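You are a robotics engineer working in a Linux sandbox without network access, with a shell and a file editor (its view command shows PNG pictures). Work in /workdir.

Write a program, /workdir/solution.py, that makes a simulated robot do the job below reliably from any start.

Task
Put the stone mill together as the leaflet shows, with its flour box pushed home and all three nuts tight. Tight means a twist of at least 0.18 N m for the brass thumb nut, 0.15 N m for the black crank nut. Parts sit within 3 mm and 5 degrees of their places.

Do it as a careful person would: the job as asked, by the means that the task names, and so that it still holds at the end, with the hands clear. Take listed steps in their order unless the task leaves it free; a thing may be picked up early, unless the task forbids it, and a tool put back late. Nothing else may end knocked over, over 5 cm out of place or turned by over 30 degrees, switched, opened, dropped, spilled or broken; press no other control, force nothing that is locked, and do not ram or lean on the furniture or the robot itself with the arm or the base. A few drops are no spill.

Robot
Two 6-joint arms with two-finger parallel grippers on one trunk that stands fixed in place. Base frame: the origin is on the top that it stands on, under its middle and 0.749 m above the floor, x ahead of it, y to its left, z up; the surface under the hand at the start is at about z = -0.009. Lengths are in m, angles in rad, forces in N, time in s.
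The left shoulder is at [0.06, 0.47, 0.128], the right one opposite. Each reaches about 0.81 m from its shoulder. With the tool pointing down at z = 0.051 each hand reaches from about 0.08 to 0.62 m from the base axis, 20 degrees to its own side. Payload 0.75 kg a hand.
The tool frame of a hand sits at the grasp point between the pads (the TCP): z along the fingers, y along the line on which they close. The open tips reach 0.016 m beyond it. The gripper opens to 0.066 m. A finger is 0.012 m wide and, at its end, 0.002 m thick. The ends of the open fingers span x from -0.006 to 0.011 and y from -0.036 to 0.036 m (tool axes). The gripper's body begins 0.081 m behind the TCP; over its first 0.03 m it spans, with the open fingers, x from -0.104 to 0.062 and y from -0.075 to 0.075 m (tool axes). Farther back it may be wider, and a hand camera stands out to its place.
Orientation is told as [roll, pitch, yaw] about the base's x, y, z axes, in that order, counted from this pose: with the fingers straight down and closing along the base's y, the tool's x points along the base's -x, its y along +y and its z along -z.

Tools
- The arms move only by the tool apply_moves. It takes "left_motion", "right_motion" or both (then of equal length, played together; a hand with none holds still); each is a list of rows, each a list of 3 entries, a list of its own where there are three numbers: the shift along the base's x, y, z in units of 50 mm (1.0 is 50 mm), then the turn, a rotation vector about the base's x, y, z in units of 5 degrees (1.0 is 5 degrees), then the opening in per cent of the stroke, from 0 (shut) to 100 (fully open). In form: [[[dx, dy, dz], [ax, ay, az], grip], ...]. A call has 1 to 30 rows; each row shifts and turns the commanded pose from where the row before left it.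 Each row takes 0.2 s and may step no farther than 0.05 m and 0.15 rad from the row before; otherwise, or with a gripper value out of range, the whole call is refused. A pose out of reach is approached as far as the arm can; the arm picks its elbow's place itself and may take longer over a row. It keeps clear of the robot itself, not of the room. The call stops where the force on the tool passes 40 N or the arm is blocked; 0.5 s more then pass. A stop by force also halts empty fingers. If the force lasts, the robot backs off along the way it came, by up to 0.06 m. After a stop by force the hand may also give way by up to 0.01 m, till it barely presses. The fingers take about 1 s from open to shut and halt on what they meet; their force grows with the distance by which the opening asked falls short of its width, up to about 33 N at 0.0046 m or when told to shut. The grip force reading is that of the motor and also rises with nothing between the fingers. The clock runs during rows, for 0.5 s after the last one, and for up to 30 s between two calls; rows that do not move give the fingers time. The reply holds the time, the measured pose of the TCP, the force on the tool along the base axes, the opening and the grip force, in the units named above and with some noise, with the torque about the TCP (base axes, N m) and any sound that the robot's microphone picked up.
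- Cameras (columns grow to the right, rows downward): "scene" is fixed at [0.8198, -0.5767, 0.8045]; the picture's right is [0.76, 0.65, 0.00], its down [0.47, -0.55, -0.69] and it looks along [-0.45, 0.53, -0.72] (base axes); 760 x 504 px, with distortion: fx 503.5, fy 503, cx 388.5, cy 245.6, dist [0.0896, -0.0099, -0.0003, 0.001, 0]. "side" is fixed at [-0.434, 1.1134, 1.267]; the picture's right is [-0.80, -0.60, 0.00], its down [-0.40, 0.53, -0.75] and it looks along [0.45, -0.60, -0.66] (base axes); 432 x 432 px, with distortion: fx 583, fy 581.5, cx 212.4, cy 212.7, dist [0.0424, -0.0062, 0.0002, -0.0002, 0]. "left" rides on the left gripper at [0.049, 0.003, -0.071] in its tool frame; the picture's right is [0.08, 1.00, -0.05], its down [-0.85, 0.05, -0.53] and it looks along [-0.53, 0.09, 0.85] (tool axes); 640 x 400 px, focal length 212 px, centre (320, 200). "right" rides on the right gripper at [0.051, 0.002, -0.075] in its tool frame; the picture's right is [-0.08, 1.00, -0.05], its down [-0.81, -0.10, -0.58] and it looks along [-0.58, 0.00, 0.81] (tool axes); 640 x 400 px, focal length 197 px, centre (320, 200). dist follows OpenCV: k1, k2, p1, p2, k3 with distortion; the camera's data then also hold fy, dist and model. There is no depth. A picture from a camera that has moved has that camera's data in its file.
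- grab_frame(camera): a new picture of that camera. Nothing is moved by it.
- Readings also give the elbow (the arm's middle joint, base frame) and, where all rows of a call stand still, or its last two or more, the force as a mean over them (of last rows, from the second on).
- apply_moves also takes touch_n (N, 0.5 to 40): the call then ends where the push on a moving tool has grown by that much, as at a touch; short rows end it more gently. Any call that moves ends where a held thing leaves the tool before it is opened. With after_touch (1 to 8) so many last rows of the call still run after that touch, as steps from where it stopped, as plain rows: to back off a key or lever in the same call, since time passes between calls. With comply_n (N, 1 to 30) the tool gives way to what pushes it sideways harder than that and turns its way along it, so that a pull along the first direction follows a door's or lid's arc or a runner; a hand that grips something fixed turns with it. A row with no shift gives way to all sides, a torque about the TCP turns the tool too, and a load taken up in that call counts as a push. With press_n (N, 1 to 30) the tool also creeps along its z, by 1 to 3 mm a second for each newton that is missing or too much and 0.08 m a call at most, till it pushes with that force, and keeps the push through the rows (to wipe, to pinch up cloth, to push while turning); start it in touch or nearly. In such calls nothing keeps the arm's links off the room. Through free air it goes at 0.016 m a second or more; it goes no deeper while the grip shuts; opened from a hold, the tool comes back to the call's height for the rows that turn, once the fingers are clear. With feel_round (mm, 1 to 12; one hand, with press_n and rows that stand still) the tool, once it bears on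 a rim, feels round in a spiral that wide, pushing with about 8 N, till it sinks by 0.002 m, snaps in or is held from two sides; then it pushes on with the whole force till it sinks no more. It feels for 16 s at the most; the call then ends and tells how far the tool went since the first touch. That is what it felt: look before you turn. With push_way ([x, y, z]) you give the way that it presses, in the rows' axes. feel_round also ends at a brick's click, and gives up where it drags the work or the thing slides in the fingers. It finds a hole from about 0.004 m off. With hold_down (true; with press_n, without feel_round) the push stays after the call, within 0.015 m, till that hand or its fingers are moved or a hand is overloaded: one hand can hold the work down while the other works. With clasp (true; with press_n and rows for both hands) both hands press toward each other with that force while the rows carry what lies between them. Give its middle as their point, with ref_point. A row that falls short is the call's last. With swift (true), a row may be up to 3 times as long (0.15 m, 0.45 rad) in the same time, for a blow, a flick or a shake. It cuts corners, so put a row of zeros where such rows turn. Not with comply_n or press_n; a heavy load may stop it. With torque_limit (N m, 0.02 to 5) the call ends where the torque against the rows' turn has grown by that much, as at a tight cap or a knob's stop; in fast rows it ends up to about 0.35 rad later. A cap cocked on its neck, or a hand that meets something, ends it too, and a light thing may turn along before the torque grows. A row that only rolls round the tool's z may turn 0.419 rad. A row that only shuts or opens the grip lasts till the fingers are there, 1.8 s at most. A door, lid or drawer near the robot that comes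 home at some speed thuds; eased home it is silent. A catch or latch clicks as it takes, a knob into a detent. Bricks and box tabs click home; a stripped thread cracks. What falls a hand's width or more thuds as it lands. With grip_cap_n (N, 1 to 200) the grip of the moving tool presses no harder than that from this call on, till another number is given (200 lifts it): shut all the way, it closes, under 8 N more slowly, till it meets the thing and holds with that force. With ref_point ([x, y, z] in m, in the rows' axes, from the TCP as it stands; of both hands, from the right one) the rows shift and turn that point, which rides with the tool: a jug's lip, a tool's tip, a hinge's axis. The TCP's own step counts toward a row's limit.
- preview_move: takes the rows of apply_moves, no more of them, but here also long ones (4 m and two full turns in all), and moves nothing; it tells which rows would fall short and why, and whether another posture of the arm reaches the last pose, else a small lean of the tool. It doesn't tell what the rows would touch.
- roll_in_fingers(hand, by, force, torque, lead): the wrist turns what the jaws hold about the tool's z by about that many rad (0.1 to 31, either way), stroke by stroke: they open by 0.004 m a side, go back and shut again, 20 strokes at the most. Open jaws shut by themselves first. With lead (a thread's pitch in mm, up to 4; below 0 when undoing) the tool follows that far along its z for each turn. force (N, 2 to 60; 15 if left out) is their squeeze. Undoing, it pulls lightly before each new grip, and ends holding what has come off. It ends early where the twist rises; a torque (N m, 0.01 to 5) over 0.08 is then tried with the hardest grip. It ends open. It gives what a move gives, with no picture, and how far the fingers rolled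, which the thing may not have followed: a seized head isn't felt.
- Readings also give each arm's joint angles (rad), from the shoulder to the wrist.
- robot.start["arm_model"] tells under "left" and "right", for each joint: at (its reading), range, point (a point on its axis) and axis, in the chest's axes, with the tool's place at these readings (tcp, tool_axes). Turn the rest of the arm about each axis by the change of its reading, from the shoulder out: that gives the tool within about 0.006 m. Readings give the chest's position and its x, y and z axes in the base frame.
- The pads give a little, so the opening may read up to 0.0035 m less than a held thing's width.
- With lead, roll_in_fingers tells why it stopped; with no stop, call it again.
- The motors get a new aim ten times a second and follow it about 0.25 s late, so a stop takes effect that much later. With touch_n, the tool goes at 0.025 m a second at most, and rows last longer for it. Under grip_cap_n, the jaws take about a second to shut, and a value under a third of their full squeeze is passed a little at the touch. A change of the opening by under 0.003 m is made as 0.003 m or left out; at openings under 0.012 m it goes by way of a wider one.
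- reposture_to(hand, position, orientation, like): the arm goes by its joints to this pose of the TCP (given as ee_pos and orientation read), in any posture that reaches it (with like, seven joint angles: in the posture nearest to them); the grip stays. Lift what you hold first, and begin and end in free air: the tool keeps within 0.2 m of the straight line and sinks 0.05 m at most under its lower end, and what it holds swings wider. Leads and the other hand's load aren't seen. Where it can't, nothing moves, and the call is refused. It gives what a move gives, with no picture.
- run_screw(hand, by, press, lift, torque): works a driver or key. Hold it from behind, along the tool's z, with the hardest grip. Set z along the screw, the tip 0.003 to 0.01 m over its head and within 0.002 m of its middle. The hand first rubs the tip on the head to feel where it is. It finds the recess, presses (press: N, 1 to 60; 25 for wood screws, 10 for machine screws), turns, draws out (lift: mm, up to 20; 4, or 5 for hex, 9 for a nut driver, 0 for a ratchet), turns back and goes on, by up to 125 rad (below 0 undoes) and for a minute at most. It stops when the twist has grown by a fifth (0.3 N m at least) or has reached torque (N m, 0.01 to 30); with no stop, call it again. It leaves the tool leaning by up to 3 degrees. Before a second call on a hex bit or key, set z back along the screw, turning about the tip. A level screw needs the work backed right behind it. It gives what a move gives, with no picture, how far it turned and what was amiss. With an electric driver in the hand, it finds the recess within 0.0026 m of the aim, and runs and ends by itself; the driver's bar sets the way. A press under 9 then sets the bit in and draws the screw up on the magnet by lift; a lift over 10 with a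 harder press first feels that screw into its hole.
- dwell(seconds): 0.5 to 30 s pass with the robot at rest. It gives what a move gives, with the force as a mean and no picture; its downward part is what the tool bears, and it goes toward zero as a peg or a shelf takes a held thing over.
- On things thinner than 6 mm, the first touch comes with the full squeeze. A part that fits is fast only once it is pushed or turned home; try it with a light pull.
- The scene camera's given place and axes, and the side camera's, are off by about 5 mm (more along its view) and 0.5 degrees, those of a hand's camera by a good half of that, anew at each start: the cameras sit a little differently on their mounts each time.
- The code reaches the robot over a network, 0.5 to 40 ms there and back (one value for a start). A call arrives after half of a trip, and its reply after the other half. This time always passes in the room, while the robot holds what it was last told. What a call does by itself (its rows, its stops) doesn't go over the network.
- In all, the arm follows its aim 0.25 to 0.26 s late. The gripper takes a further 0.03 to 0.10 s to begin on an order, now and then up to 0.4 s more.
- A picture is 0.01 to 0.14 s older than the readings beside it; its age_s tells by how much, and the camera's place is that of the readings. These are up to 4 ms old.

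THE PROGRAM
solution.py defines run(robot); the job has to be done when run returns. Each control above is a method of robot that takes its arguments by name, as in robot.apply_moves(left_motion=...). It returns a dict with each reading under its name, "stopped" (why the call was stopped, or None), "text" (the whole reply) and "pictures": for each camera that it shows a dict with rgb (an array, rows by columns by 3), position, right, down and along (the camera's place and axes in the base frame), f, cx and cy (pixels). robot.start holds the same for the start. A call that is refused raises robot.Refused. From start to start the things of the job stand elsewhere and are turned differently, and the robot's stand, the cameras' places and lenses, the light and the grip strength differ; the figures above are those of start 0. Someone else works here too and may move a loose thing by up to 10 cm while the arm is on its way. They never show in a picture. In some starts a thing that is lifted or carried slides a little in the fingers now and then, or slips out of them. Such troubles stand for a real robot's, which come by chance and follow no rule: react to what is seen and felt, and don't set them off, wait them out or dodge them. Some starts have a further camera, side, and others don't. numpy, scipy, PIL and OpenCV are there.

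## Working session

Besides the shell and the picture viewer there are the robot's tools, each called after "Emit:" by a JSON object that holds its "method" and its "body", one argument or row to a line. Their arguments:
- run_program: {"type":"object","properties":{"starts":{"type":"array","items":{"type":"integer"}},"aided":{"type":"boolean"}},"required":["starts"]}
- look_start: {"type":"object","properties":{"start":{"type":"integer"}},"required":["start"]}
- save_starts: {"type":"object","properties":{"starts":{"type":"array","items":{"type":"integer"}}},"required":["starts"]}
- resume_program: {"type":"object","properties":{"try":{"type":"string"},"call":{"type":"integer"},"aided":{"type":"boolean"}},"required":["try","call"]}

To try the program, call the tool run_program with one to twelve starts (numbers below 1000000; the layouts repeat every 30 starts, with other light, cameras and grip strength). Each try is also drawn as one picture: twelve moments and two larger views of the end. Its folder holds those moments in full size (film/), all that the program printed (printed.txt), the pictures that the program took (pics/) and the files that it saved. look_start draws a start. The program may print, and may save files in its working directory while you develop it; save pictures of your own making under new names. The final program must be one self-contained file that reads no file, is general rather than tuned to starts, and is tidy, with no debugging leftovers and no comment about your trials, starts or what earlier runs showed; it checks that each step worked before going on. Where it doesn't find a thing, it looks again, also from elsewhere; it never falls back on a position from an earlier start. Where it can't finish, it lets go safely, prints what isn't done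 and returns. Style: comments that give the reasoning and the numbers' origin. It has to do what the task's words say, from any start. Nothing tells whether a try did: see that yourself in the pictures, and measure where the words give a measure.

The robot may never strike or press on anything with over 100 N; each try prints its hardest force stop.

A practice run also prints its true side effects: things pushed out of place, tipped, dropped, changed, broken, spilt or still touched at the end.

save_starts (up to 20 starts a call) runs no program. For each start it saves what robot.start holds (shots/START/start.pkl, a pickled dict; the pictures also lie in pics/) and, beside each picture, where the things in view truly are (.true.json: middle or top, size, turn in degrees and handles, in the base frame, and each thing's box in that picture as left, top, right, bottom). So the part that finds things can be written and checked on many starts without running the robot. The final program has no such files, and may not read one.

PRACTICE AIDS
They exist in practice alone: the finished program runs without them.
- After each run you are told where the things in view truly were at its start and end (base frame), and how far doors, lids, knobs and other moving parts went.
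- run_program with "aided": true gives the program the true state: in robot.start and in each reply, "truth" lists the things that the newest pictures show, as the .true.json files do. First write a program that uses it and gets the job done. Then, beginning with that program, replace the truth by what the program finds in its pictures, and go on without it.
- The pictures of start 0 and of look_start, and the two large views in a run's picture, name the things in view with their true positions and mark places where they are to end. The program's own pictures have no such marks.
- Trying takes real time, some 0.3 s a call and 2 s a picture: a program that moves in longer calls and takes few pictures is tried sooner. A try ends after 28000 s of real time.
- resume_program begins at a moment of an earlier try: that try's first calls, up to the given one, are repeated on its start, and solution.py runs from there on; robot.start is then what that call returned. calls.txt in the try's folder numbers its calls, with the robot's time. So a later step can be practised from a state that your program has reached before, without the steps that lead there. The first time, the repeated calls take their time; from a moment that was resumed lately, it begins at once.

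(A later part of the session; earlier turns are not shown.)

```bash
cd /workdir && cat src/d_arm.py src/e_bench.py
```

```text
# ======================================================================================
# One arm: kinematics, the gripper's shape, and moving in spite of soft joints
# ======================================================================================

# Links and ranges as robot.start["arm_model"] gives them. Joints are counted here without the
# dummy third one, and on both arms in the sense of the right one.
UPPER_ARM, FOREARM, HAND = np.array([0.05955, 0.0, 0.3]), 0.3, 0.1997
# The elbow is stretched at 0.2, and the robot doesn't take its wrist through straight (0).
JOINT_LOW = np.array([-3.054, -1.815, 0.2, -3.054, 0.0, -3.054])
JOINT_HIGH = np.array([3.054, 1.222, 3.107, 3.054, 2.199, 3.054])
# Room for the readings' offsets (up to 0.09 rad) and for the command's lead over the joint.
# Near those two straight postures a millimetre at the tool takes much of a joint's way.
JOINT_LOW += [0.1, 0.1, 0.38, 0.2, 0.3, 0.2]
JOINT_HIGH -= [0.1, 0.08, 0.2, 0.2, 0.12, 0.2]
LEARNING = np.array([0.2, 0.7, 0.3, 0.12, 0.15, 0.12])  # less where the lead is mostly chance
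STROKE = 0.066
PAD = np.array([2.7, 0.0, 11.0]) * MM  # the middle of the fingers' last 10 mm, in the tool frame

# The gripper in mm (tool frame), measured in pictures that one hand took of the other. Each
# entry: z0, z1, (x0, x1, y0, y1) at z0 and at z1. A finger's y counts from its pad.
FINGER = [(-35, 16, (-19.9, 17.8, 0, 24.4), (-2.2, 7.6, 0, 1.5)),
          (-45, -35, (-30, 32, 0, 29), (-19.9, 17.8, 0, 24.4)),
          (-62, -45, (-30, 32, 0, 29), None), (-81, -62, (-22, 22, 0, 29), None)]
PALM = [(-105, -81, (-22, 22, -75, 75), None), (-230, -105, (-40, 28, -32, 32), None),
        (-115, -92, (-60, -22, -16, 16), (-40, -22, -16, 16)),
        (-145, -100, (-112, -60, -22, 22), None), (-97, -70, (37, 63, -13, 13), None)]


class Trouble(Exception):
    """A step didn't go as planned."""


def gripper_blocks(opening):
    def placed(span, sign):
        return (*span[:2], *sorted(sign * (opening / 2 + y) for y in span[2:]))

    return ([(z0, z1, placed(low, sign), placed(high or low, sign))
             for z0, z1, low, high in FINGER for sign in (-1, 1)]
            + [(z0, z1, low, high or low) for z0, z1, low, high in PALM])


@functools.cache
def gripper_shape(opening):
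    """The gripper as something that hides things, with 1 mm to spare; opening in mm."""
    spare = np.array([-1, 1, -1, 1])
    return Shape([Prism(oblong(*(low + spare)), z0, z1 + 1, top=oblong(*(high + spare)))
                  for z0, z1, low, high in gripper_blocks(opening)[:-1]], spacing=200)


@functools.cache
def gripper_balls(opening):
    """Balls (x, y, z, radius in m) that fill the gripper; opening in mm."""
    def spread(low, high, radius):
        inset = min(0.8 * radius, (high - low) / 2)
        count = 1 + int(np.ceil((high - low - 2.1 * radius) / (1.5 * radius)))
        return np.linspace(low + inset, high - inset, count) if count > 1 else [(low + high) / 2]

    balls = []
    for z0, z1, low, high in gripper_blocks(opening):
        z = z1
        while z > z0 + 3:
            x0, x1, y0, y1 = np.add(low, np.subtract(high, low) * (z - z0) / (z1 - z0))
            radius = np.clip(min(y1 - y0, z1 - z0) / 1.8, 1.2, 10 if z1 > -95 else 20)
            balls += itertools.product(spread(x0, x1, radius), spread(y0, y1, radius),
                                       [max(z - 0.8 * radius, z0 + 0.8 * radius)], [radius])
            z -= max(1.5 * radius, 3)
    return np.array(balls) * MM


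@functools.cache
def link_shape(length):
    return Shape([rod(45, -30, length + 30, sides=8)], spacing=400)


def fingertip_shape(opening):
    """The fingers' outline near the tips, where their inner faces fall back by 4.7 mm in 51."""
    shape = Shape([Prism(oblong(-19.9, 17.75, *sorted(sign * (opening / 2 + np.r_[4.74, 24.4]))),
                         -35, 16,
                         top=oblong(-2.23, 7.61, *sorted(sign * (opening / 2 + np.r_[0, 1.53]))))
                   for sign in (-1, 1)], spacing=0.5)
    shape.crease[:] = False
    shape.face_a[shape.points[:, 2] < -20] = 0  # farther back the fingers are curved
    return shape


def chain(joints):
    """The frames of shoulder, elbow and tool, from the shoulder's place."""
    q = np.moveaxis(joints, -1, 0)
    shoulder = turn(2, q[0]) @ turn(1, q[1])
    elbow = shoulder @ shift(*UPPER_ARM) @ turn(1, q[2])
    wrist = elbow @ shift(z=FOREARM) @ turn(2, q[3]) @ turn(1, q[4]) @ turn(2, q[5])
    return np.array([shoulder, elbow, wrist @ shift(z=HAND)])


def unchain(poses):
    """Joint angles for tool poses from the shoulder; out of reach, the elbow is stretched."""
    wrist = apply(poses, [0, 0, -HAND])
    upper, kink = norm(UPPER_ARM), np.arctan2(UPPER_ARM[0], UPPER_ARM[2])
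    bend = np.arccos(np.clip((norm(wrist) ** 2 - upper ** 2 - FOREARM ** 2)
                             / (2 * upper * FOREARM), -1, 1))
    swing = np.arctan2(wrist[..., 1], wrist[..., 0])
    reach = (np.arctan2(norm(wrist[..., :2]), wrist[..., 2])
             - np.arctan2(FOREARM * np.sin(bend), upper + FOREARM * np.cos(bend)))
    rest = inverse(turn(2, swing) @ turn(1, reach + bend)) @ poses
    return np.stack([swing, reach - kink, bend + kink, np.arctan2(rest[..., 1, 2], rest[..., 0, 2]),
                     lean(rest), np.arctan2(rest[..., 2, 1], -rest[..., 2, 0])], -1)


def slack(joints):
    """How far the joint that is nearest to its limit may still go."""
    return np.minimum(joints - JOINT_LOW, JOINT_HIGH - joints).min(-1)


def loads(joints):
    """The weight's moment on shoulder and elbow, as a share of that of the level arm."""
    elbow = np.sin(joints[..., 1] + joints[..., 2])
    return 0.6 * np.sin(joints[..., 1] + 0.2) + 0.4 * elbow, elbow


class Arm:
    """Poses and joint angles here are the true ones, as far as calibration knows them; what
    the robot reads is called told."""

    def __init__(self, robot, side):
        self.robot, self.side = robot, side
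        self.mirror = 1 if side == "right" else -1
        self.shoulder = np.add(robot.start["chest position"],
                               robot.start["arm_model"][side]["point"][1])
        # The six joints' offsets, shoulder and elbow flex, the shoulder's shift and its tilt.
        self.errors = np.zeros(13)
        self.local = np.eye(4)     # what the latest look at the mill showed to be left over
        self.grip = 100.0
        self.held = None           # a Body whose pose is given in the tool frame
        self.read(robot.start)
        self.mount = inverse(self.told_pose) @ View(robot.start["pictures"][side]).pose
        self.aim = self.told_pose  # the commanded pose, from which rows count
        self.learnt = np.zeros((2, 6))  # see leads()

    def read(self, reply):
        side, mirror = self.side, self.mirror
        axes = Rotation.from_euler("xyz", reply[side + "_orientation"]).as_matrix() * [-1, 1, -1]
        self.told_pose = make_pose(axes, reply[side + "_ee_pos"])
        self.told = np.delete(reply[side + "_joint angles"], 2) * [mirror, 1, 1, mirror, 1, mirror]
        self.opening = reply[side + "_grip_width"]
        self.reply = reply

    def root(self, errors):
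        return nudged(shift(*self.shoulder), np.r_[errors[8:], 0])

    def frames(self, joints):
        return self.local @ self.root(self.errors) @ chain(joints)

    def forward(self, joints):
        return self.frames(joints)[2]

    def solve(self, poses):
        return unchain(inverse(self.local @ self.root(self.errors)) @ poses)

    def solve_told(self, pose):
        return unchain(shift(*-self.shoulder) @ pose)

    def corrected(self, told, told_pose, errors):
        """The true pose for readings; the pose is told more finely than the angles."""
        joints = told + errors[:6]
        joints[1:3] += errors[6:8] * loads(told)
        return (self.root(errors) @ chain(joints)[2]
                @ inverse(shift(*self.shoulder) @ chain(told)[2]) @ told_pose)

    @property
    def pose(self):
        return self.local @ self.corrected(self.told, self.told_pose, self.errors)

    @property
    def joints(self):
        return self.solve(self.pose)

    def balls(self, joints, opening=None):
        """Centres (a set for each row of joints) and radii of balls that fill the arm."""
        gripper = gripper_balls(round((self.opening if opening is None else opening) / MM))
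        shoulder, elbow, tool = self.frames(joints)
        shares = np.linspace(0.2, 1, 9)[:, None]
        centres = [apply(tool, gripper[:, :3]), apply(shoulder, shares * UPPER_ARM),
                   apply(elbow, (shares - 0.1) * FOREARM * UP)]
        return np.concatenate(centres, -2), np.r_[gripper[:, 3], [0.045] * 18]

    def bodies(self):
        """The gripper and the two long links, as things that hide others."""
        shoulder, elbow, _ = self.frames(self.joints)
        return [Body("gripper", gripper_shape(round(self.opening / MM)), self.pose),
                Body("forearm", link_shape(300), elbow),
                Body("upper arm", link_shape(300), shoulder @ turn(1, 0.2))]

    def find_mount(self, picture):
        """Correct the camera's place on the hand from where it sees the open fingertips."""
        view = View(picture, self.mount)
        tips = Body("fingertips", fingertip_shape(self.opening / MM), np.eye(4))
        scores = cv2.blur(view.shift_scores(*view.edges(tips), 25), (5, 5))
        middle = np.array([0, 0, 0.005])
        ray = view.rays(view.project(middle) + cv2.minMaxLoc(scores)[3] - 25)
        guess = shift(*(view.eye + ray * norm(middle - view.eye) - middle))
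        fit = fit_pose([view], [tips.at(guess)], [0.003] * 3 + [0.005] * 3,
                       spreads=(8, 6, 4, 3, 2, 1), prior=np.eye(4))
        return fit.support, inverse(fit.pose) @ self.mount

    def leads(self, joints):
        """How far the command is ahead of each joint as it slides backward, and forward: a
        rough rule from moving the joints to and fro, plus what this arm's moves have shown."""
        shoulder, elbow = loads(joints)
        sag = np.array([0, -0.026 * shoulder, -0.006 * elbow, 0, 0, 0])
        friction = np.array([0.003, 0.004 + 0.02 * abs(shoulder), 0.01, 0.003, 0.005, 0.003])
        return np.sort([sag - friction, sag + friction] + self.learnt, axis=0)

    @property
    def lead(self):
        return self.solve_told(self.aim) - self.solve_told(self.told_pose)

    def follow(self, path, opening=None, touching=False, rest=0, **options):
        """Go through rows of joint angles; False if the call was cut short. A joint stays put
        till its command is ahead by what friction takes, so that lead is added as it sets off.
        The motors count in steps of 0.0015 rad; less than that isn't worth setting off for."""
        if opening is not None:
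            self.grip = float(np.clip(100 * opening / STROKE, 0, 100))
        before = self.joints
        offsets = self.solve_told(self.told_pose) - before
        lead, sliding, aims = np.clip(self.lead, *self.leads(before)), np.zeros(6), []
        for joints in path:
            share = np.clip(np.abs(joints - before) / 0.002, 0, 1)
            lead += share * (np.choose(joints > before, self.leads(joints)) - lead)
            sliding += share * (np.sign(joints - before) - sliding)
            aims.append(shift(*self.shoulder) @ chain(joints + offsets + lead)[2])
            before = joints
        arrived = self.command(aims, rest, **options)
        if arrived and not touching:
            misses = self.lead - self.leads(self.joints)
            self.learnt += LEARNING * np.clip([-sliding, sliding], 0, 1) * misses.clip(-0.02, 0.02)
            self.learnt = self.learnt.clip(-LEARNING / 20, LEARNING / 20)
        return arrived

    def command(self, aims, rest=0, **options):
        """Pass the commanded pose through aims, then stand still for some rows."""
        steps = []
        for aim in aims:
            step = step_between(self.aim, aim)
            count = 1 + int(max(norm(step[:3]) / 0.049, norm(step[3:]) / 0.148))
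            steps += [step / count] * count
            self.aim = aim
        rows = [[list(step[:3] / 0.05), list(step[3:] / (5 * DEG)), self.grip]
                for step in steps + [np.zeros(6)] * rest]
        for first in range(0, len(rows), 30):
            self.read(self.robot.apply_moves(**{self.side + "_motion": rows[first:first + 30]},
                                             **options))
            if self.reply["stopped"] or "out of reach" in self.reply["text"]:
                self.aim = self.told_pose
                return False
        return True

    def restate_aim(self):
        """Rows add up with some drift, and not at all across a stop. A posture is absolute."""
        angles = Rotation.from_matrix(self.aim[:3, :3] * [-1, 1, -1]).as_euler("xyz")
        with contextlib.suppress(self.robot.Refused):
            self.read(self.robot.reposture_to(
                hand=self.side, position=list(self.aim[:3, 3]), orientation=list(angles),
                like=self.reply[self.side + "_joint angles"]))

    def line(self, goal, speed=0.08, start=None):
        """Poses along the straight way to a pose, one for each row of 0.2 s."""
        start = self.pose if start is None else start
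        step = step_between(start, goal)
        count = 1 + int(max(norm(step[:3]), 0.12 * norm(step[3:])) / (0.2 * speed))
        return [nudged(start, step * (k + 1) / count) for k in range(count)]

    def trace(self, poses, **options):
        path = self.solve(np.array(poses))
        if slack(path).min() < min(slack(self.joints), 0) - 0.15:
            raise Trouble(f"the {self.side} arm doesn't reach there")
        return self.follow(path, **options)

    def move(self, goal, speed=0.08, **options):
        return self.trace(self.line(goal, speed), **options)

    def wriggle(self, goal, point, radius, twist, rows=24):
        """Move to a pose while a point (tool frame) circles and twists about the vertical.
        Shoulder and elbow take no part in that: friction would make them jump as they turn back."""
        start, joints = self.pose, self.joints
        shares = np.arange(1, rows + 1) / rows
        path = self.solve(np.array([nudged(start, s * step_between(start, goal)) for s in shares]))
        here, *moved = self.forward(joints + 1e-4 * np.eye(7, 6, -1)) @ shift(*point)
        rates = np.transpose([step_between(here, pose) / 1e-4 for pose in moved]) * [1, 0, 0, 1, 1, 1]
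        weights = np.diag([1, 1, 0.1, 0.02, 0.02, 0.1])
        phase = np.arange(rows) * 2 * np.pi / 6
        swell = np.sin(np.pi * shares).clip(0) ** 0.3
        steps = np.outer(radius * np.cos(phase), np.eye(6)[0]) + np.outer(radius * np.sin(phase), np.eye(6)[1])
        steps[:, 5] = twist * np.sin(0.62 * phase)
        path += swell[:, None] * steps @ (np.linalg.pinv(weights @ rates) @ weights).T
        return self.follow(path, touching=True)

    def set_opening(self, opening, **options):
        self.follow([], opening, touching=True, rest=2, **options)

    def settle(self, goal, tolerance=0.0007, speed=0.05, **options):
        """Move, and correct what friction has left over; the height matters less."""
        for _ in range(5):
            self.move(goal, speed, **options)
            if norm(step_between(self.pose, goal) * [1, 1, 0.4, 0.04, 0.04, 0.04]) < tolerance:
                break


# ======================================================================================
# What stands on the table, and ways for the arms between it
# ======================================================================================

TRAVEL_ROOM = 0.03  # on the way the tool sags by up to 0.02 m and cuts corners


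@functools.cache
def sparse_points(shape):
    """Points on the shape's edges, about 6 mm apart."""
    return shape.points[np.unique(np.round(shape.points / 6), axis=0, return_index=True)[1]]


class Bench:
    def __init__(self, robot):
        self.robot = robot
        self.arms = [Arm(robot, "left"), Arm(robot, "right")]
        self.table = 0.0   # the table's height and the parts' scale, till they are measured
        self.scale = 1.0
        self.mill = []     # the base, then the parts fitted so far
        self.loose = []    # what else is on the table
        self.unseen = []   # room to keep out of till it has been looked at
        self.fixtures = [Body("mast", MAST, np.eye(4))]
        self.fixtures += [Body(arm.side, ARM_FOOT, shift(*arm.shoulder[:2])) for arm in self.arms]
        self.chance = np.random.default_rng(0)

    def other(self, arm):
        return self.arms[arm is self.arms[0]]

    def things(self):
        return self.fixtures + self.mill + self.loose

    def room(self, arm, joints, opening=None, held=None, ignore=(), floor=0.0, alone=False):
        """For each row of joint angles, the gap (up to 0.05 m) between everything else and the
        arm with the held part. The table counts as lower by floor; alone leaves out the other
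        arm."""
        joints = np.atleast_2d(joints)
        centres, radii = arm.balls(joints, opening)
        gripper = len(radii) - 18
        # The robot keeps its gripper some centimetres off its own upper arm.
        own = norm(centres[:, :gripper:3, None] - centres[:, None, gripper:gripper + 9:2])
        own = (own - radii[:gripper:3, None]).min((1, 2)) - 0.075
        if held is not None:
            points = apply(arm.forward(joints), held.to_world(sparse_points(held.shape)))
            centres = np.concatenate([centres, points], 1)
            radii = np.r_[radii, np.zeros(points.shape[1])]
        gaps = np.minimum(centres[..., 2] - radii - self.table + floor, 0.05)
        other = self.other(arm)
        for body in self.things() + self.unseen + ([] if alone else other.bodies()):
            if body not in ignore:
                near = norm(centres - body.middle) - radii < body.radius + gaps.min(1)[:, None]
                if body.name == arm.side:
                    near[:, gripper:gripper + 9] = False
                if near.any():
                    reach = np.broadcast_to(radii, near.shape)[near]
                    gaps[near] = np.minimum(gaps[near], body.distance(centres[near]) - reach)
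        return np.minimum(gaps.min(1), own)

    def way_out(self, arm, joints):
        """Joint angles, 0.01 m apart, on the roomiest straight way out into free air."""
        pose, ways = arm.forward(joints), []
        inward = unit((arm.shoulder - pose[:3, 3]) * [1, 1, 0])
        for way in unit(np.array([UP, -pose[:3, 2], UP + inward, 0.2 * UP + inward])):
            path = arm.solve(shift(*np.outer(way, np.arange(0, 0.2, 0.01))) @ pose)
            room = np.where(slack(path) > -0.1, self.room(arm, path, held=arm.held), 0)
            last = np.argmax(room.clip(None, TRAVEL_ROOM))
            if room[0] >= TRAVEL_ROOM:
                return path[:1]
            crowding = np.exp(-room[:last + 1] / 0.004).sum() + 100 * (TRAVEL_ROOM - room[last]).clip(0)
            ways.append((crowding, path[:last + 1]))
        return min(ways, key=lambda way: way[0])[1]

    def route(self, arm, start, goal):
        """Joint angles to pass on the shortest clear way, by two stations at the most."""
        ends = np.array([start, goal])
        end_poses, end_room = arm.forward(ends), self.room(arm, ends, held=arm.held)

        def length(a, b):
            return np.abs((a - b) * [0.5, 0.5, 0.4, 0.25, 0.25, 0.12]).sum(-1)

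        @functools.cache
        def clear(i, j):
            way = np.linspace(stations[i], stations[j], 2 + int(lengths[i, j] / 0.025))
            # Where an end is cramped, the way has to gain room as it leaves that end.
            needed = np.min(end_room - 0.002 + 0.1 * length(way[:, None], ends), 1)
            return np.all(self.room(arm, way, held=arm.held) > np.minimum(needed, TRAVEL_ROOM))

        stations = [*ends]
        for end, pose in zip(ends, end_poses):
            inward = unit((arm.shoulder - pose[:3, 3]) * [1, 1, 0])
            rise, back = combinations([0.03, 0.07, 0.13, 0.2, 0.28, 0.36], [0, 0.08, 0.2])
            steps = [*(rise[:, None] * UP + back[:, None] * inward), -0.06 * pose[:3, 2],
                     *self.chance.normal([0, 0, 0.1], 0.08, (12, 3))]
            stations += [*arm.solve(shift(*np.transpose(steps)) @ pose),
                         np.r_[end[0], -0.3, 1.3, 0, 1.5, end[5]]]
        stations = np.array(stations)
        usable = (slack(stations) > 0) & (self.room(arm, stations, held=arm.held) > 0.005)
        stations = np.vstack([ends, stations[2:][usable[2:]]])
        lengths = length(stations[:, None], stations)
        total = lengths[0][:, None] + lengths + lengths[1]
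        for i, j in zip(*np.unravel_index(np.argsort(total, axis=None), total.shape)):
            if clear(0, i) and clear(j, 1) and clear(i, j):
                return stations[[0, i, j, 1]]
        raise Trouble(f"there is no clear way for the {arm.side} arm")

    def travel(self, arm, goal):
        """Go to joint angles, gathering speed gently after each station and losing it before."""
        leaving, arriving = self.way_out(arm, arm.joints), self.way_out(arm, goal)[::-1]
        stations, path = self.route(arm, leaving[-1], arriving[0]), [*leaving[1:]]
        for start, end in zip(stations, stations[1:]):
            poses = arm.forward(np.linspace(start, end, 9))
            steps = np.array([step_between(a, b) for a, b in zip(poses, poses[1:])])
            count = 8 * max(norm(steps[:, :3]).max() / 0.04, norm(steps[:, 3:]).max() / 0.13,
                            np.abs(end - start).max() / 1.6)
            if count > 0.02:
                pace = np.r_[0.25, 0.6, np.ones(max(int(count - 0.7), 0)), 0.6, 0.25]
                path += [start + (end - start) * share for share in np.cumsum(pace) / pace.sum()]
        arrived = arm.follow(path)
        arm.restate_aim()
        if not arrived or len(arriving) > 1 and not arm.follow(arriving):
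            raise Trouble(f"the {arm.side} arm was stopped on its way")

    def park(self, arm):
        """Fold the arm up over its own side of the table."""
        rest = np.array([0, -0.55, 1.7, 0, 1.7, 0])
        if np.abs(arm.joints - rest).max() > 0.15:
            self.travel(arm, rest)

    def lookouts(self, arm, point, distances, dips, rolls=(0,), slant=20):
        """Joint angles from which the hand's camera sees a point, with the distance, the
        sight's dip and bearing, and the roll about it. The sight passes the fingertips at a
        slant of 27 degrees to the fingers; at a smaller one they don't hide the point."""
        distance, dip, bearing, roll = combinations(distances, np.radians(dips),
                                                    np.arange(24) * 15 * DEG, np.radians(rolls))
        poses = (shift(*point) @ turn(2, bearing) @ turn(1, np.pi / 2 + dip) @ turn(2, roll)
                 @ shift(z=-distance) @ turn(1, slant * DEG) @ shift(*-arm.mount[:3, 3]))
        joints = arm.solve(poses)
        usable = slack(joints) > 0.08
        return [values[usable] for values in (joints, distance, dip, bearing, roll)]

    def go_to_best(self, arm, joints, costs, room=0.025):
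        """Travel to the cheapest of the joint angles that has room and a way; give its index."""
        order, tries = np.argsort(costs), 0
        for first in range(0, len(order), 40):
            batch = order[first:first + 40]
            for index in batch[self.room(arm, joints[batch], held=arm.held) > room]:
                try:
                    self.travel(arm, joints[index])
                    return index
                except Trouble:
                    tries += 1
                    if tries == 4:
                        raise
        raise Trouble(f"the {arm.side} arm has no room there")

    def look(self, arm):
        """A picture from the hand's camera, placed by the calibrated arm."""
        picture = self.robot.grab_frame(camera=arm.side)["pictures"][arm.side]
        return View(picture, arm.pose @ arm.mount, arm.bodies()[:1] + self.other(arm).bodies())
```

```bash
cd /workdir && cat src/f_mill.py src/h_plans.py src/i_hands.py
```

```text
# ======================================================================================
# Finding the mill's base, and calibrating both arms on it
# ======================================================================================

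def table_grid(cell, height):
    """Points that cover everything within reach of the arms."""
    x, y = np.meshgrid(np.arange(-0.4, 0.85, cell), np.arange(-0.9, 0.9, cell), indexing="ij")
    return np.stack([x, y, np.full_like(x, height)], -1)


def peaks(scores, apart, least):
    """Indices of local maxima, highest first."""
    found = np.argwhere((scores == ndimage.maximum_filter(scores, apart)) & (scores > least))
    return sorted(map(tuple, found), key=lambda index: -scores[index])


class Sighting:
    """A picture of the base with the arm's readings, and where the base seems to be in it."""

    def __init__(self, arm, view):
        self.arm, self.told, self.told_pose, self.view = arm, arm.told, arm.told_pose, view

    def measure(self, base, reach=0):
        tool = self.arm.corrected(self.told, self.told_pose, self.arm.errors)
        self.view.blockers[0].pose, self.view.pose = tool, tool @ self.arm.mount
        guess = sight_search(self.view, base, reach) if reach else base.pose
        fit = fit_pose([self.view], [base.at(guess)], [0.02] * 3 + [0.1] * 3,
                       spreads=(5, 3, 2, 1.3, 0.8))
        self.base, self.scale = fit.pose, base.scale
        self.good = fit.support > 0.5 and fit.count > 150
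        # No set of offsets explains the arm to better than 0.3 mm and 2 mrad.
        spread = (np.linalg.inv(fit.information + np.eye(6))
                  + np.diag([0.0003] * 3 + [0.002] * 3) ** 2)
        self.weights = self.good * np.linalg.cholesky(np.linalg.inv(spread)).T


class MillFinder(Bench):
    def fixed_views(self):
        blockers = [body for arm in self.arms for body in arm.bodies()] + self.fixtures
        return [View(self.robot.grab_frame(camera=name)["pictures"][name], blockers=blockers)
                for name in ("scene", "side") if name in self.robot.start["pictures"]]

    def find_base(self, views):
        """Try the base's edges on each large patch that is warmer in colour than the table."""
        grid = table_grid(0.005, 0.055)
        fits = []
        for view in views:
            colour = view.sample(view.project(grid))
            shown = view.shows(grid.reshape(-1, 3)).reshape(grid.shape[:2])
            warmth = (colour[..., 0] - colour[..., 2]) / (colour.sum(2) + 30)
            ahead = shown & (norm(grid[..., :2] - [0.3, 0]) < 0.35)
            if not ahead.any():
                continue
            warm = np.float32(shown & (warmth > np.median(warmth[ahead]) + 0.03))
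            patches = cv2.GaussianBlur(warm, (0, 0), 7) - cv2.GaussianBlur(warm, (0, 0), 25)
            for index in peaks(patches, 15, 0.12)[:6]:
                base = Body("base", BASE, shift(*grid[index][:2], self.table))
                poses = base.pose @ turn(2, np.arange(0, 360, 8) * DEG)
                for _, pose in search([view], base, poses, 0.05, 0.005)[:3]:
                    fits += [(fit_pose([view], [Body("base", BASE, pose, scale)],
                                       [0.02, 0.02, 0.001, 0, 0, 0.2]), scale)
                             for scale in (0.94, 0.99, 1.04)]
        fits = [(fit, scale) for fit, scale in fits if fit.count > 120 and fit.support > 0.45]
        fits.sort(key=lambda found: -found[0].support)
        return [Body("base", BASE, fit.pose, scale) for k, (fit, scale) in enumerate(fits)
                if all(norm(fit.pose[:3, 3] - other.pose[:3, 3]) > 0.05 for other, _ in fits[:k])]

    def calibrate(self, base):
        """Look at the base in many postures. That gives the joints' offsets, the cameras'
        seats, and the base's pose and size. Gives the pictures; None if it isn't the base."""
        self.mill, self.scale = [base], base.scale
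        sightings, seats = [], {arm: arm.mount for arm in self.arms}
        for arm in sorted(self.arms, key=lambda arm: norm(arm.shoulder - base.middle)):
            joints, distance = self.lookouts(arm, base.middle, (0.21, 0.26, 0.32),
                                             range(30, 90, 10), range(-180, 180, 30), 22)[:2]
            novelty, mounts = np.minimum(1, 2 - np.abs(joints[:, 5])), []
            for count in range(10):
                self.go_to_best(arm, joints, 5 * distance - novelty)
                novelty = np.minimum(novelty if count else 9,
                                     norm((joints - arm.joints) * [1, 1, 1, 1, 1, 0.4]))
                sightings.append(Sighting(arm, self.look(arm)))
                sightings[-1].measure(base, 50 if count < 3 else 20)
                mounts.append(arm.find_mount(sightings[-1].view.picture))
                seats[arm] = max(mounts, key=lambda found: found[0])[1]
                self.adjust(sightings, seats)
                if sum(not sighting.good for sighting in sightings[-count - 1:]) > 4:
                    self.park(arm)
                    return None
            self.park(arm)
        views = [sighting.view for sighting in sightings]
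        for last in (False, True):
            for sighting in sightings:
                sighting.measure(base)
            self.adjust(sightings, seats)
            placed = [view for view in views if self.anchor(view) is not None]
            if not last:
                self.find_front(placed)
        return placed

    def adjust(self, sightings, seats):
        """Least squares over all sightings so far; seats are the cameras' by the fingertips."""
        base = self.mill[0]
        start, scale = base.pose, base.scale
        # Expected sizes: of the base's error so far; then of Arm.errors and the seat's error.
        of_arm = [0.05] * 6 + [0.005] * 2 + [0.008, 0.003, 0.0015, 0.007, 0.007]
        sizes = np.r_[[0.015] * 3, 0.05, 0.04, (of_arm + [0.001] * 3 + [0.007] * 3) * 2]

        def unpack(shares):
            values = shares * sizes
            arms = {arm: (part[:13], nudged(seats[arm], part[13:]))
                    for arm, part in zip(self.arms, np.split(values[5:], 2))}
            return nudged(start, np.r_[values[:3], 0, 0, values[3]]), scale + values[4], arms

        def misses(shares):
            pose, size, arms = unpack(shares)
            rows = [shares]
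            for sighting in sightings:
                errors, mount = arms[sighting.arm]
                tool = sighting.arm.corrected(sighting.told, sighting.told_pose, errors)
                seen = inverse(tool @ mount) @ pose
                seen[:3, 3] *= sighting.scale / size
                miss = sighting.weights @ step_between(sighting.view.pose @ seen, sighting.base)
                rows.append(miss / (1 + miss @ miss / 20) ** 0.35)  # a false fit counts little
            return np.concatenate(rows)

        result = least_squares(misses, np.zeros(len(sizes)), ftol=1e-4, max_nfev=40)
        base.pose, base.scale, arms = unpack(result.x)
        self.scale, self.table = base.scale, base.pose[2, 3]
        for arm in self.arms:
            arm.errors, arm.mount = arms[arm]

    def anchor(self, view, others=()):
        """Correct a picture's camera by the mill in it; gives that correction, or None."""
        firm = [body for body in self.mill if body.name not in TURNING]
        fit = fit_pose([view], firm, [0.003] * 3 + [0.008] * 3, spreads=(4, 2.5, 1.5, 0.8),
                       others=[*others, *(body for body in self.things() if body not in firm)])
        if fit.support < 0.35 or fit.count < 60:
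            return None
        correction = self.mill[0].pose @ inverse(fit.pose)
        view.pose = correction @ view.pose
        return correction

    def find_front(self, views):
        """But for the opening for the flour box, the base looks much the same from both sides."""
        base, evidence = self.mill[0], 0.0
        for view, side in itertools.product(views, (-1, 1)):
            points = base.to_world(np.transpose(combinations([side * FRONT], [-41, 41],
                                                             range(12, 46, 3))))
            points = points[view.shows(points, [base])]
            if len(points):
                weight = match_edges(view, points, np.tile(UP, (len(points), 1)), 1.0)[1]
                evidence += side * np.sum(weight - 0.25)
        if evidence < 0:
            base.pose = base.pose @ shift(2 * BASE.middle[0] * self.scale * MM) @ turn(2, np.pi)


# ======================================================================================
# Choosing the arm, the hold and, where one move won't do, a place to set a part down
# ======================================================================================

TAKE_SPARE, DROP_SPARE = 0.016, 0.010  # the fingers' opening beyond a part's width
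HOVER = 0.03                           # how far over its first gate a carried part arrives


def grasps(part):
    """All tool poses (in the part's frame) that hold it, and the width of each hold."""
    poses, widths = [], []
    for point, width, turns, slant in HOLDS[part.name]:
        about, flip, tilt = np.radians(combinations(turns, [0, 180], range(-70, 71, 10)))
        poses += [*turn(2, about) @ shift(*np.multiply(point, part.scale * MM))
                  @ turn(0, slant * DEG) @ turn(2, flip) @ turn(1, np.pi + tilt) @ shift(*-PAD)]
        widths += [width * part.scale * MM] * len(about)
    return np.array(poses), np.array(widths)


def alike(name, pose):
    """All poses in which a part looks as it does in this one."""
    return pose @ turn(2, np.arange(LOOKS[name]) * 2 * np.pi / LOOKS[name])


class Plan:
    def __init__(self, cost=np.inf, arm=None, grasp=None, width=None, goal=None):
        self.cost, self.arm, self.grasp, self.width, self.goal = cost, arm, grasp, width, goal


class Planner(MillFinder):
    def in_mill(self, place, yaw=0.0):
        return self.mill[0].pose @ shift(*np.multiply(place, self.scale * MM)) @ turn(2, yaw)

    def strain(self, arm, tools, rise):
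        """What it costs to work at tool poses and up to rise over them: infinite out of reach;
        high for a leaning tool, a joint near its limit, or a long reach (a soft, sticky arm)."""
        joints = arm.solve(tools)
        least = np.minimum(slack(joints), slack(arm.solve(shift(z=rise) @ tools)))
        cost = (np.pi - lean(tools)) ** 2 + 2 * loads(joints)[0] + 2 * np.exp(-np.abs(least) / 0.12)
        return np.where(least > 0.03, cost, np.inf)

    def effort(self, arm, tools, openings, rise, part):
        """The strain, and more where the open gripper has little room beside other things."""
        cost = self.strain(arm, tools, rise)
        openings = np.broadcast_to(np.minimum(openings, STROKE), cost.shape)
        for opening, height in itertools.product(np.unique(openings), np.arange(0.003, rise, 0.03)):
            chosen = np.isfinite(cost) & (openings == opening)
            if chosen.any():
                poses, back = np.unique(tools[chosen].round(5), axis=0, return_inverse=True)
                room = self.room(arm, arm.solve(shift(z=height) @ poses), opening, ignore=[part],
                                 floor=0.003, alone=True)[back.ravel()]
                cost[chosen] += np.where(room > 0.002, 2 * np.exp(-np.abs(room) / 0.005), np.inf)
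        return cost

    def lift_height(self, part):
        """The spindle has to come out of its block first."""
        return 0.06 if part.name == "spindle" else 0.045

    def plan(self, part, goals, rise, now=None):
        """The cheapest way to bring a part (from the pose now) to one of the goals in one move."""
        holds, widths = grasps(part)
        now, best = part.pose if now is None else now, Plan()
        for arm in self.arms:
            take = self.effort(arm, now @ holds, widths + TAKE_SPARE, self.lift_height(part), part)
            able = np.flatnonzero(np.isfinite(take))
            if len(able):
                cost = take[able] / 2 + self.effort(arm, goals[:, None] @ holds[able],
                                                    widths[able] + DROP_SPARE, rise, part)
                goal, k = np.unravel_index(cost.argmin(), cost.shape)
                if cost.min() < best.cost:
                    best = Plan(cost.min(), arm, holds[able[k]], widths[able[k]], goals[goal])
        return best

    def lane(self):
        """The room that the box needs in front of the mill."""
        return Body("lane", LANE, self.mill[0].pose, self.scale)

    def free_places(self, part):
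        """Upright poses for a part between the arms, two fingers' width from all else."""
        x, y, z = combinations(np.arange(0.12, 0.55, 0.035), np.arange(-0.42, 0.43, 0.035),
                               [self.table + 0.005])
        others = [body for body in self.things() if body is not part] + [self.lane()]
        room = np.min([body.distance(np.c_[x, y, z]) for body in others], 0)
        width = norm((part.shape.corners - part.shape.middle)[:, :2]).max() * part.scale * MM
        free = room > width + 0.025
        yaws = np.radians(range(0, 360 // LOOKS[part.name], 15 if LOOKS[part.name] > 1 else 20))
        return (shift(x[free], y[free], self.table)[:, None] @ turn(2, yaws)
                @ shift(*-part.shape.middle[:2] * part.scale * MM)).reshape(-1, 4, 4)

    def plan_by_table(self, part, goals, rise):
        """A move to a free place from which the goals are reached; its cost is that of both."""
        holds, widths = grasps(part)
        places, lift = self.free_places(part), self.lift_height(part)
        there, onward = [], []
        for arm in self.arms:
            take = self.effort(arm, part.pose @ holds, widths + TAKE_SPARE, lift, part)
            put = self.effort(arm, goals[:, None] @ holds, widths + DROP_SPARE, rise, part).min(0)
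            for costs, known in ((there, take / 2), (onward, put)):
                few = np.argsort(known)[:40]
                between = self.strain(arm, places[:, None] @ holds[few], lift)
                costs.append((known[few] + between / 2).min(1))
        rough, best = np.min(there, 0) + np.min(onward, 0), Plan()
        for _ in range(12):
            if not len(rough) or rough.min() >= best.cost - 1:
                break
            place = places[rough.argmin()]
            rough[norm(places[:, :3, 3] - place[:3, 3]) < 0.05] = np.inf
            first = self.plan(part, alike(part.name, place), lift)
            first.cost = first.cost / 2 + self.plan(part, goals, rise, place).cost
            best = min(best, first, key=lambda plan: plan.cost)
        return best


# ======================================================================================
# Taking, carrying and setting down
# ======================================================================================

class Lost(Trouble):
    """A part isn't where it was."""


class Hands(Planner):
    def spot(self, part, views, reach):
        """Measure the pose of a loose part from close by."""
        others = [body for body in self.things() if body is not part]
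        yaws = [0] if LOOKS[part.name] == 24 else np.linspace(-8, 8, 5) * reach
        guess = search(views, part, part.pose @ turn(2, yaws), reach, others=others)[0][1]
        fit = fit_pose(views, [part.at(guess)], [0.005, 0.005, 0.002, 0.003, 0.003, 0.1], others)
        if fit.support < 0.45:
            raise Lost(f"the {part.name} isn't where it was")
        part.pose = fit.pose
        return fit

    def take(self, part, plan):
        arm, lift = plan.arm, self.lift_height(part)
        self.park(self.other(arm))
        arm.local = np.eye(4)
        arm.set_opening(plan.width + TAKE_SPARE)
        self.travel(arm, arm.solve(shift(z=lift) @ part.pose @ plan.grasp))
        self.spot(part, [self.look(arm)], 0.015)
        arm.settle(shift(z=0.022) @ part.pose @ plan.grasp, 0.002)
        self.spot(part, [self.look(arm)], 0.003)
        arm.settle(shift(z=0.016) @ part.pose @ plan.grasp, 0.001)
        arm.settle(shift(z=0.003) @ part.pose @ plan.grasp, 0.002, 0.03)
        arm.settle(part.pose @ plan.grasp, 0.0008, 0.02)
        arm.set_opening(0)
        # The pads have pushed the part into their middle and square to themselves.
        slip = step_between(np.eye(4), inverse(arm.pose) @ part.pose @ plan.grasp)
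        self.loose.remove(part)
        arm.held = part.at(nudged(np.eye(4), slip * [1, 0, 1, 0, 1, 0]) @ inverse(plan.grasp))
        arm.move(shift(z=lift) @ arm.pose, 0.06)
        self.check_hold(arm, self.look(arm))

    def check_hold(self, arm, view):
        """Measure how the part lies between the pads: it can slide and turn in their plane."""
        held, to_tool = arm.held, arm.mount @ inverse(view.pose)
        own = View(view.picture, arm.mount, [view.blockers[0].at(np.eye(4))]
                   + [body.at(to_tool @ body.pose) for body in self.mill])
        x, z, tilt = combinations(np.arange(-5, 6), np.arange(-8, 9), np.arange(-12, 13, 1.5))
        slips = shift(x * MM + PAD[0], 0, z * MM + PAD[2]) @ turn(1, tilt * DEG) @ shift(*-PAD)
        scores = own.move_scores(*own.edges(held, gap=3), slips) - 0.005 * norm(np.c_[x, z, tilt])
        firm, slid = (fit_pose([own], [held.at(pose)], [0.002, 0.0005, 0.001, 0.02, 0.05, 0.02],
                               pivot=PAD) for pose in (held.pose, slips[scores.argmax()] @ held.pose))
        fit = slid if slid.support > firm.support + 0.03 else firm
        held.pose = fit.pose
        return fit

    def sight(self, arm):
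        """One picture shows both the mill and the held part."""
        view = self.look(arm)
        carried = [arm.held.at(arm.pose @ arm.held.pose)] if arm.held else []
        correction = self.anchor(view, carried)
        if correction is not None:
            arm.local = correction @ arm.local
        if arm.held:
            self.check_hold(arm, view)
        return view

    def let_go(self, arm, width, rise):
        part = arm.held.at(arm.pose @ arm.held.pose)
        arm.set_opening(width + DROP_SPARE)
        arm.held = None
        arm.move(shift(z=rise) @ arm.pose, 0.06)
        return part
```

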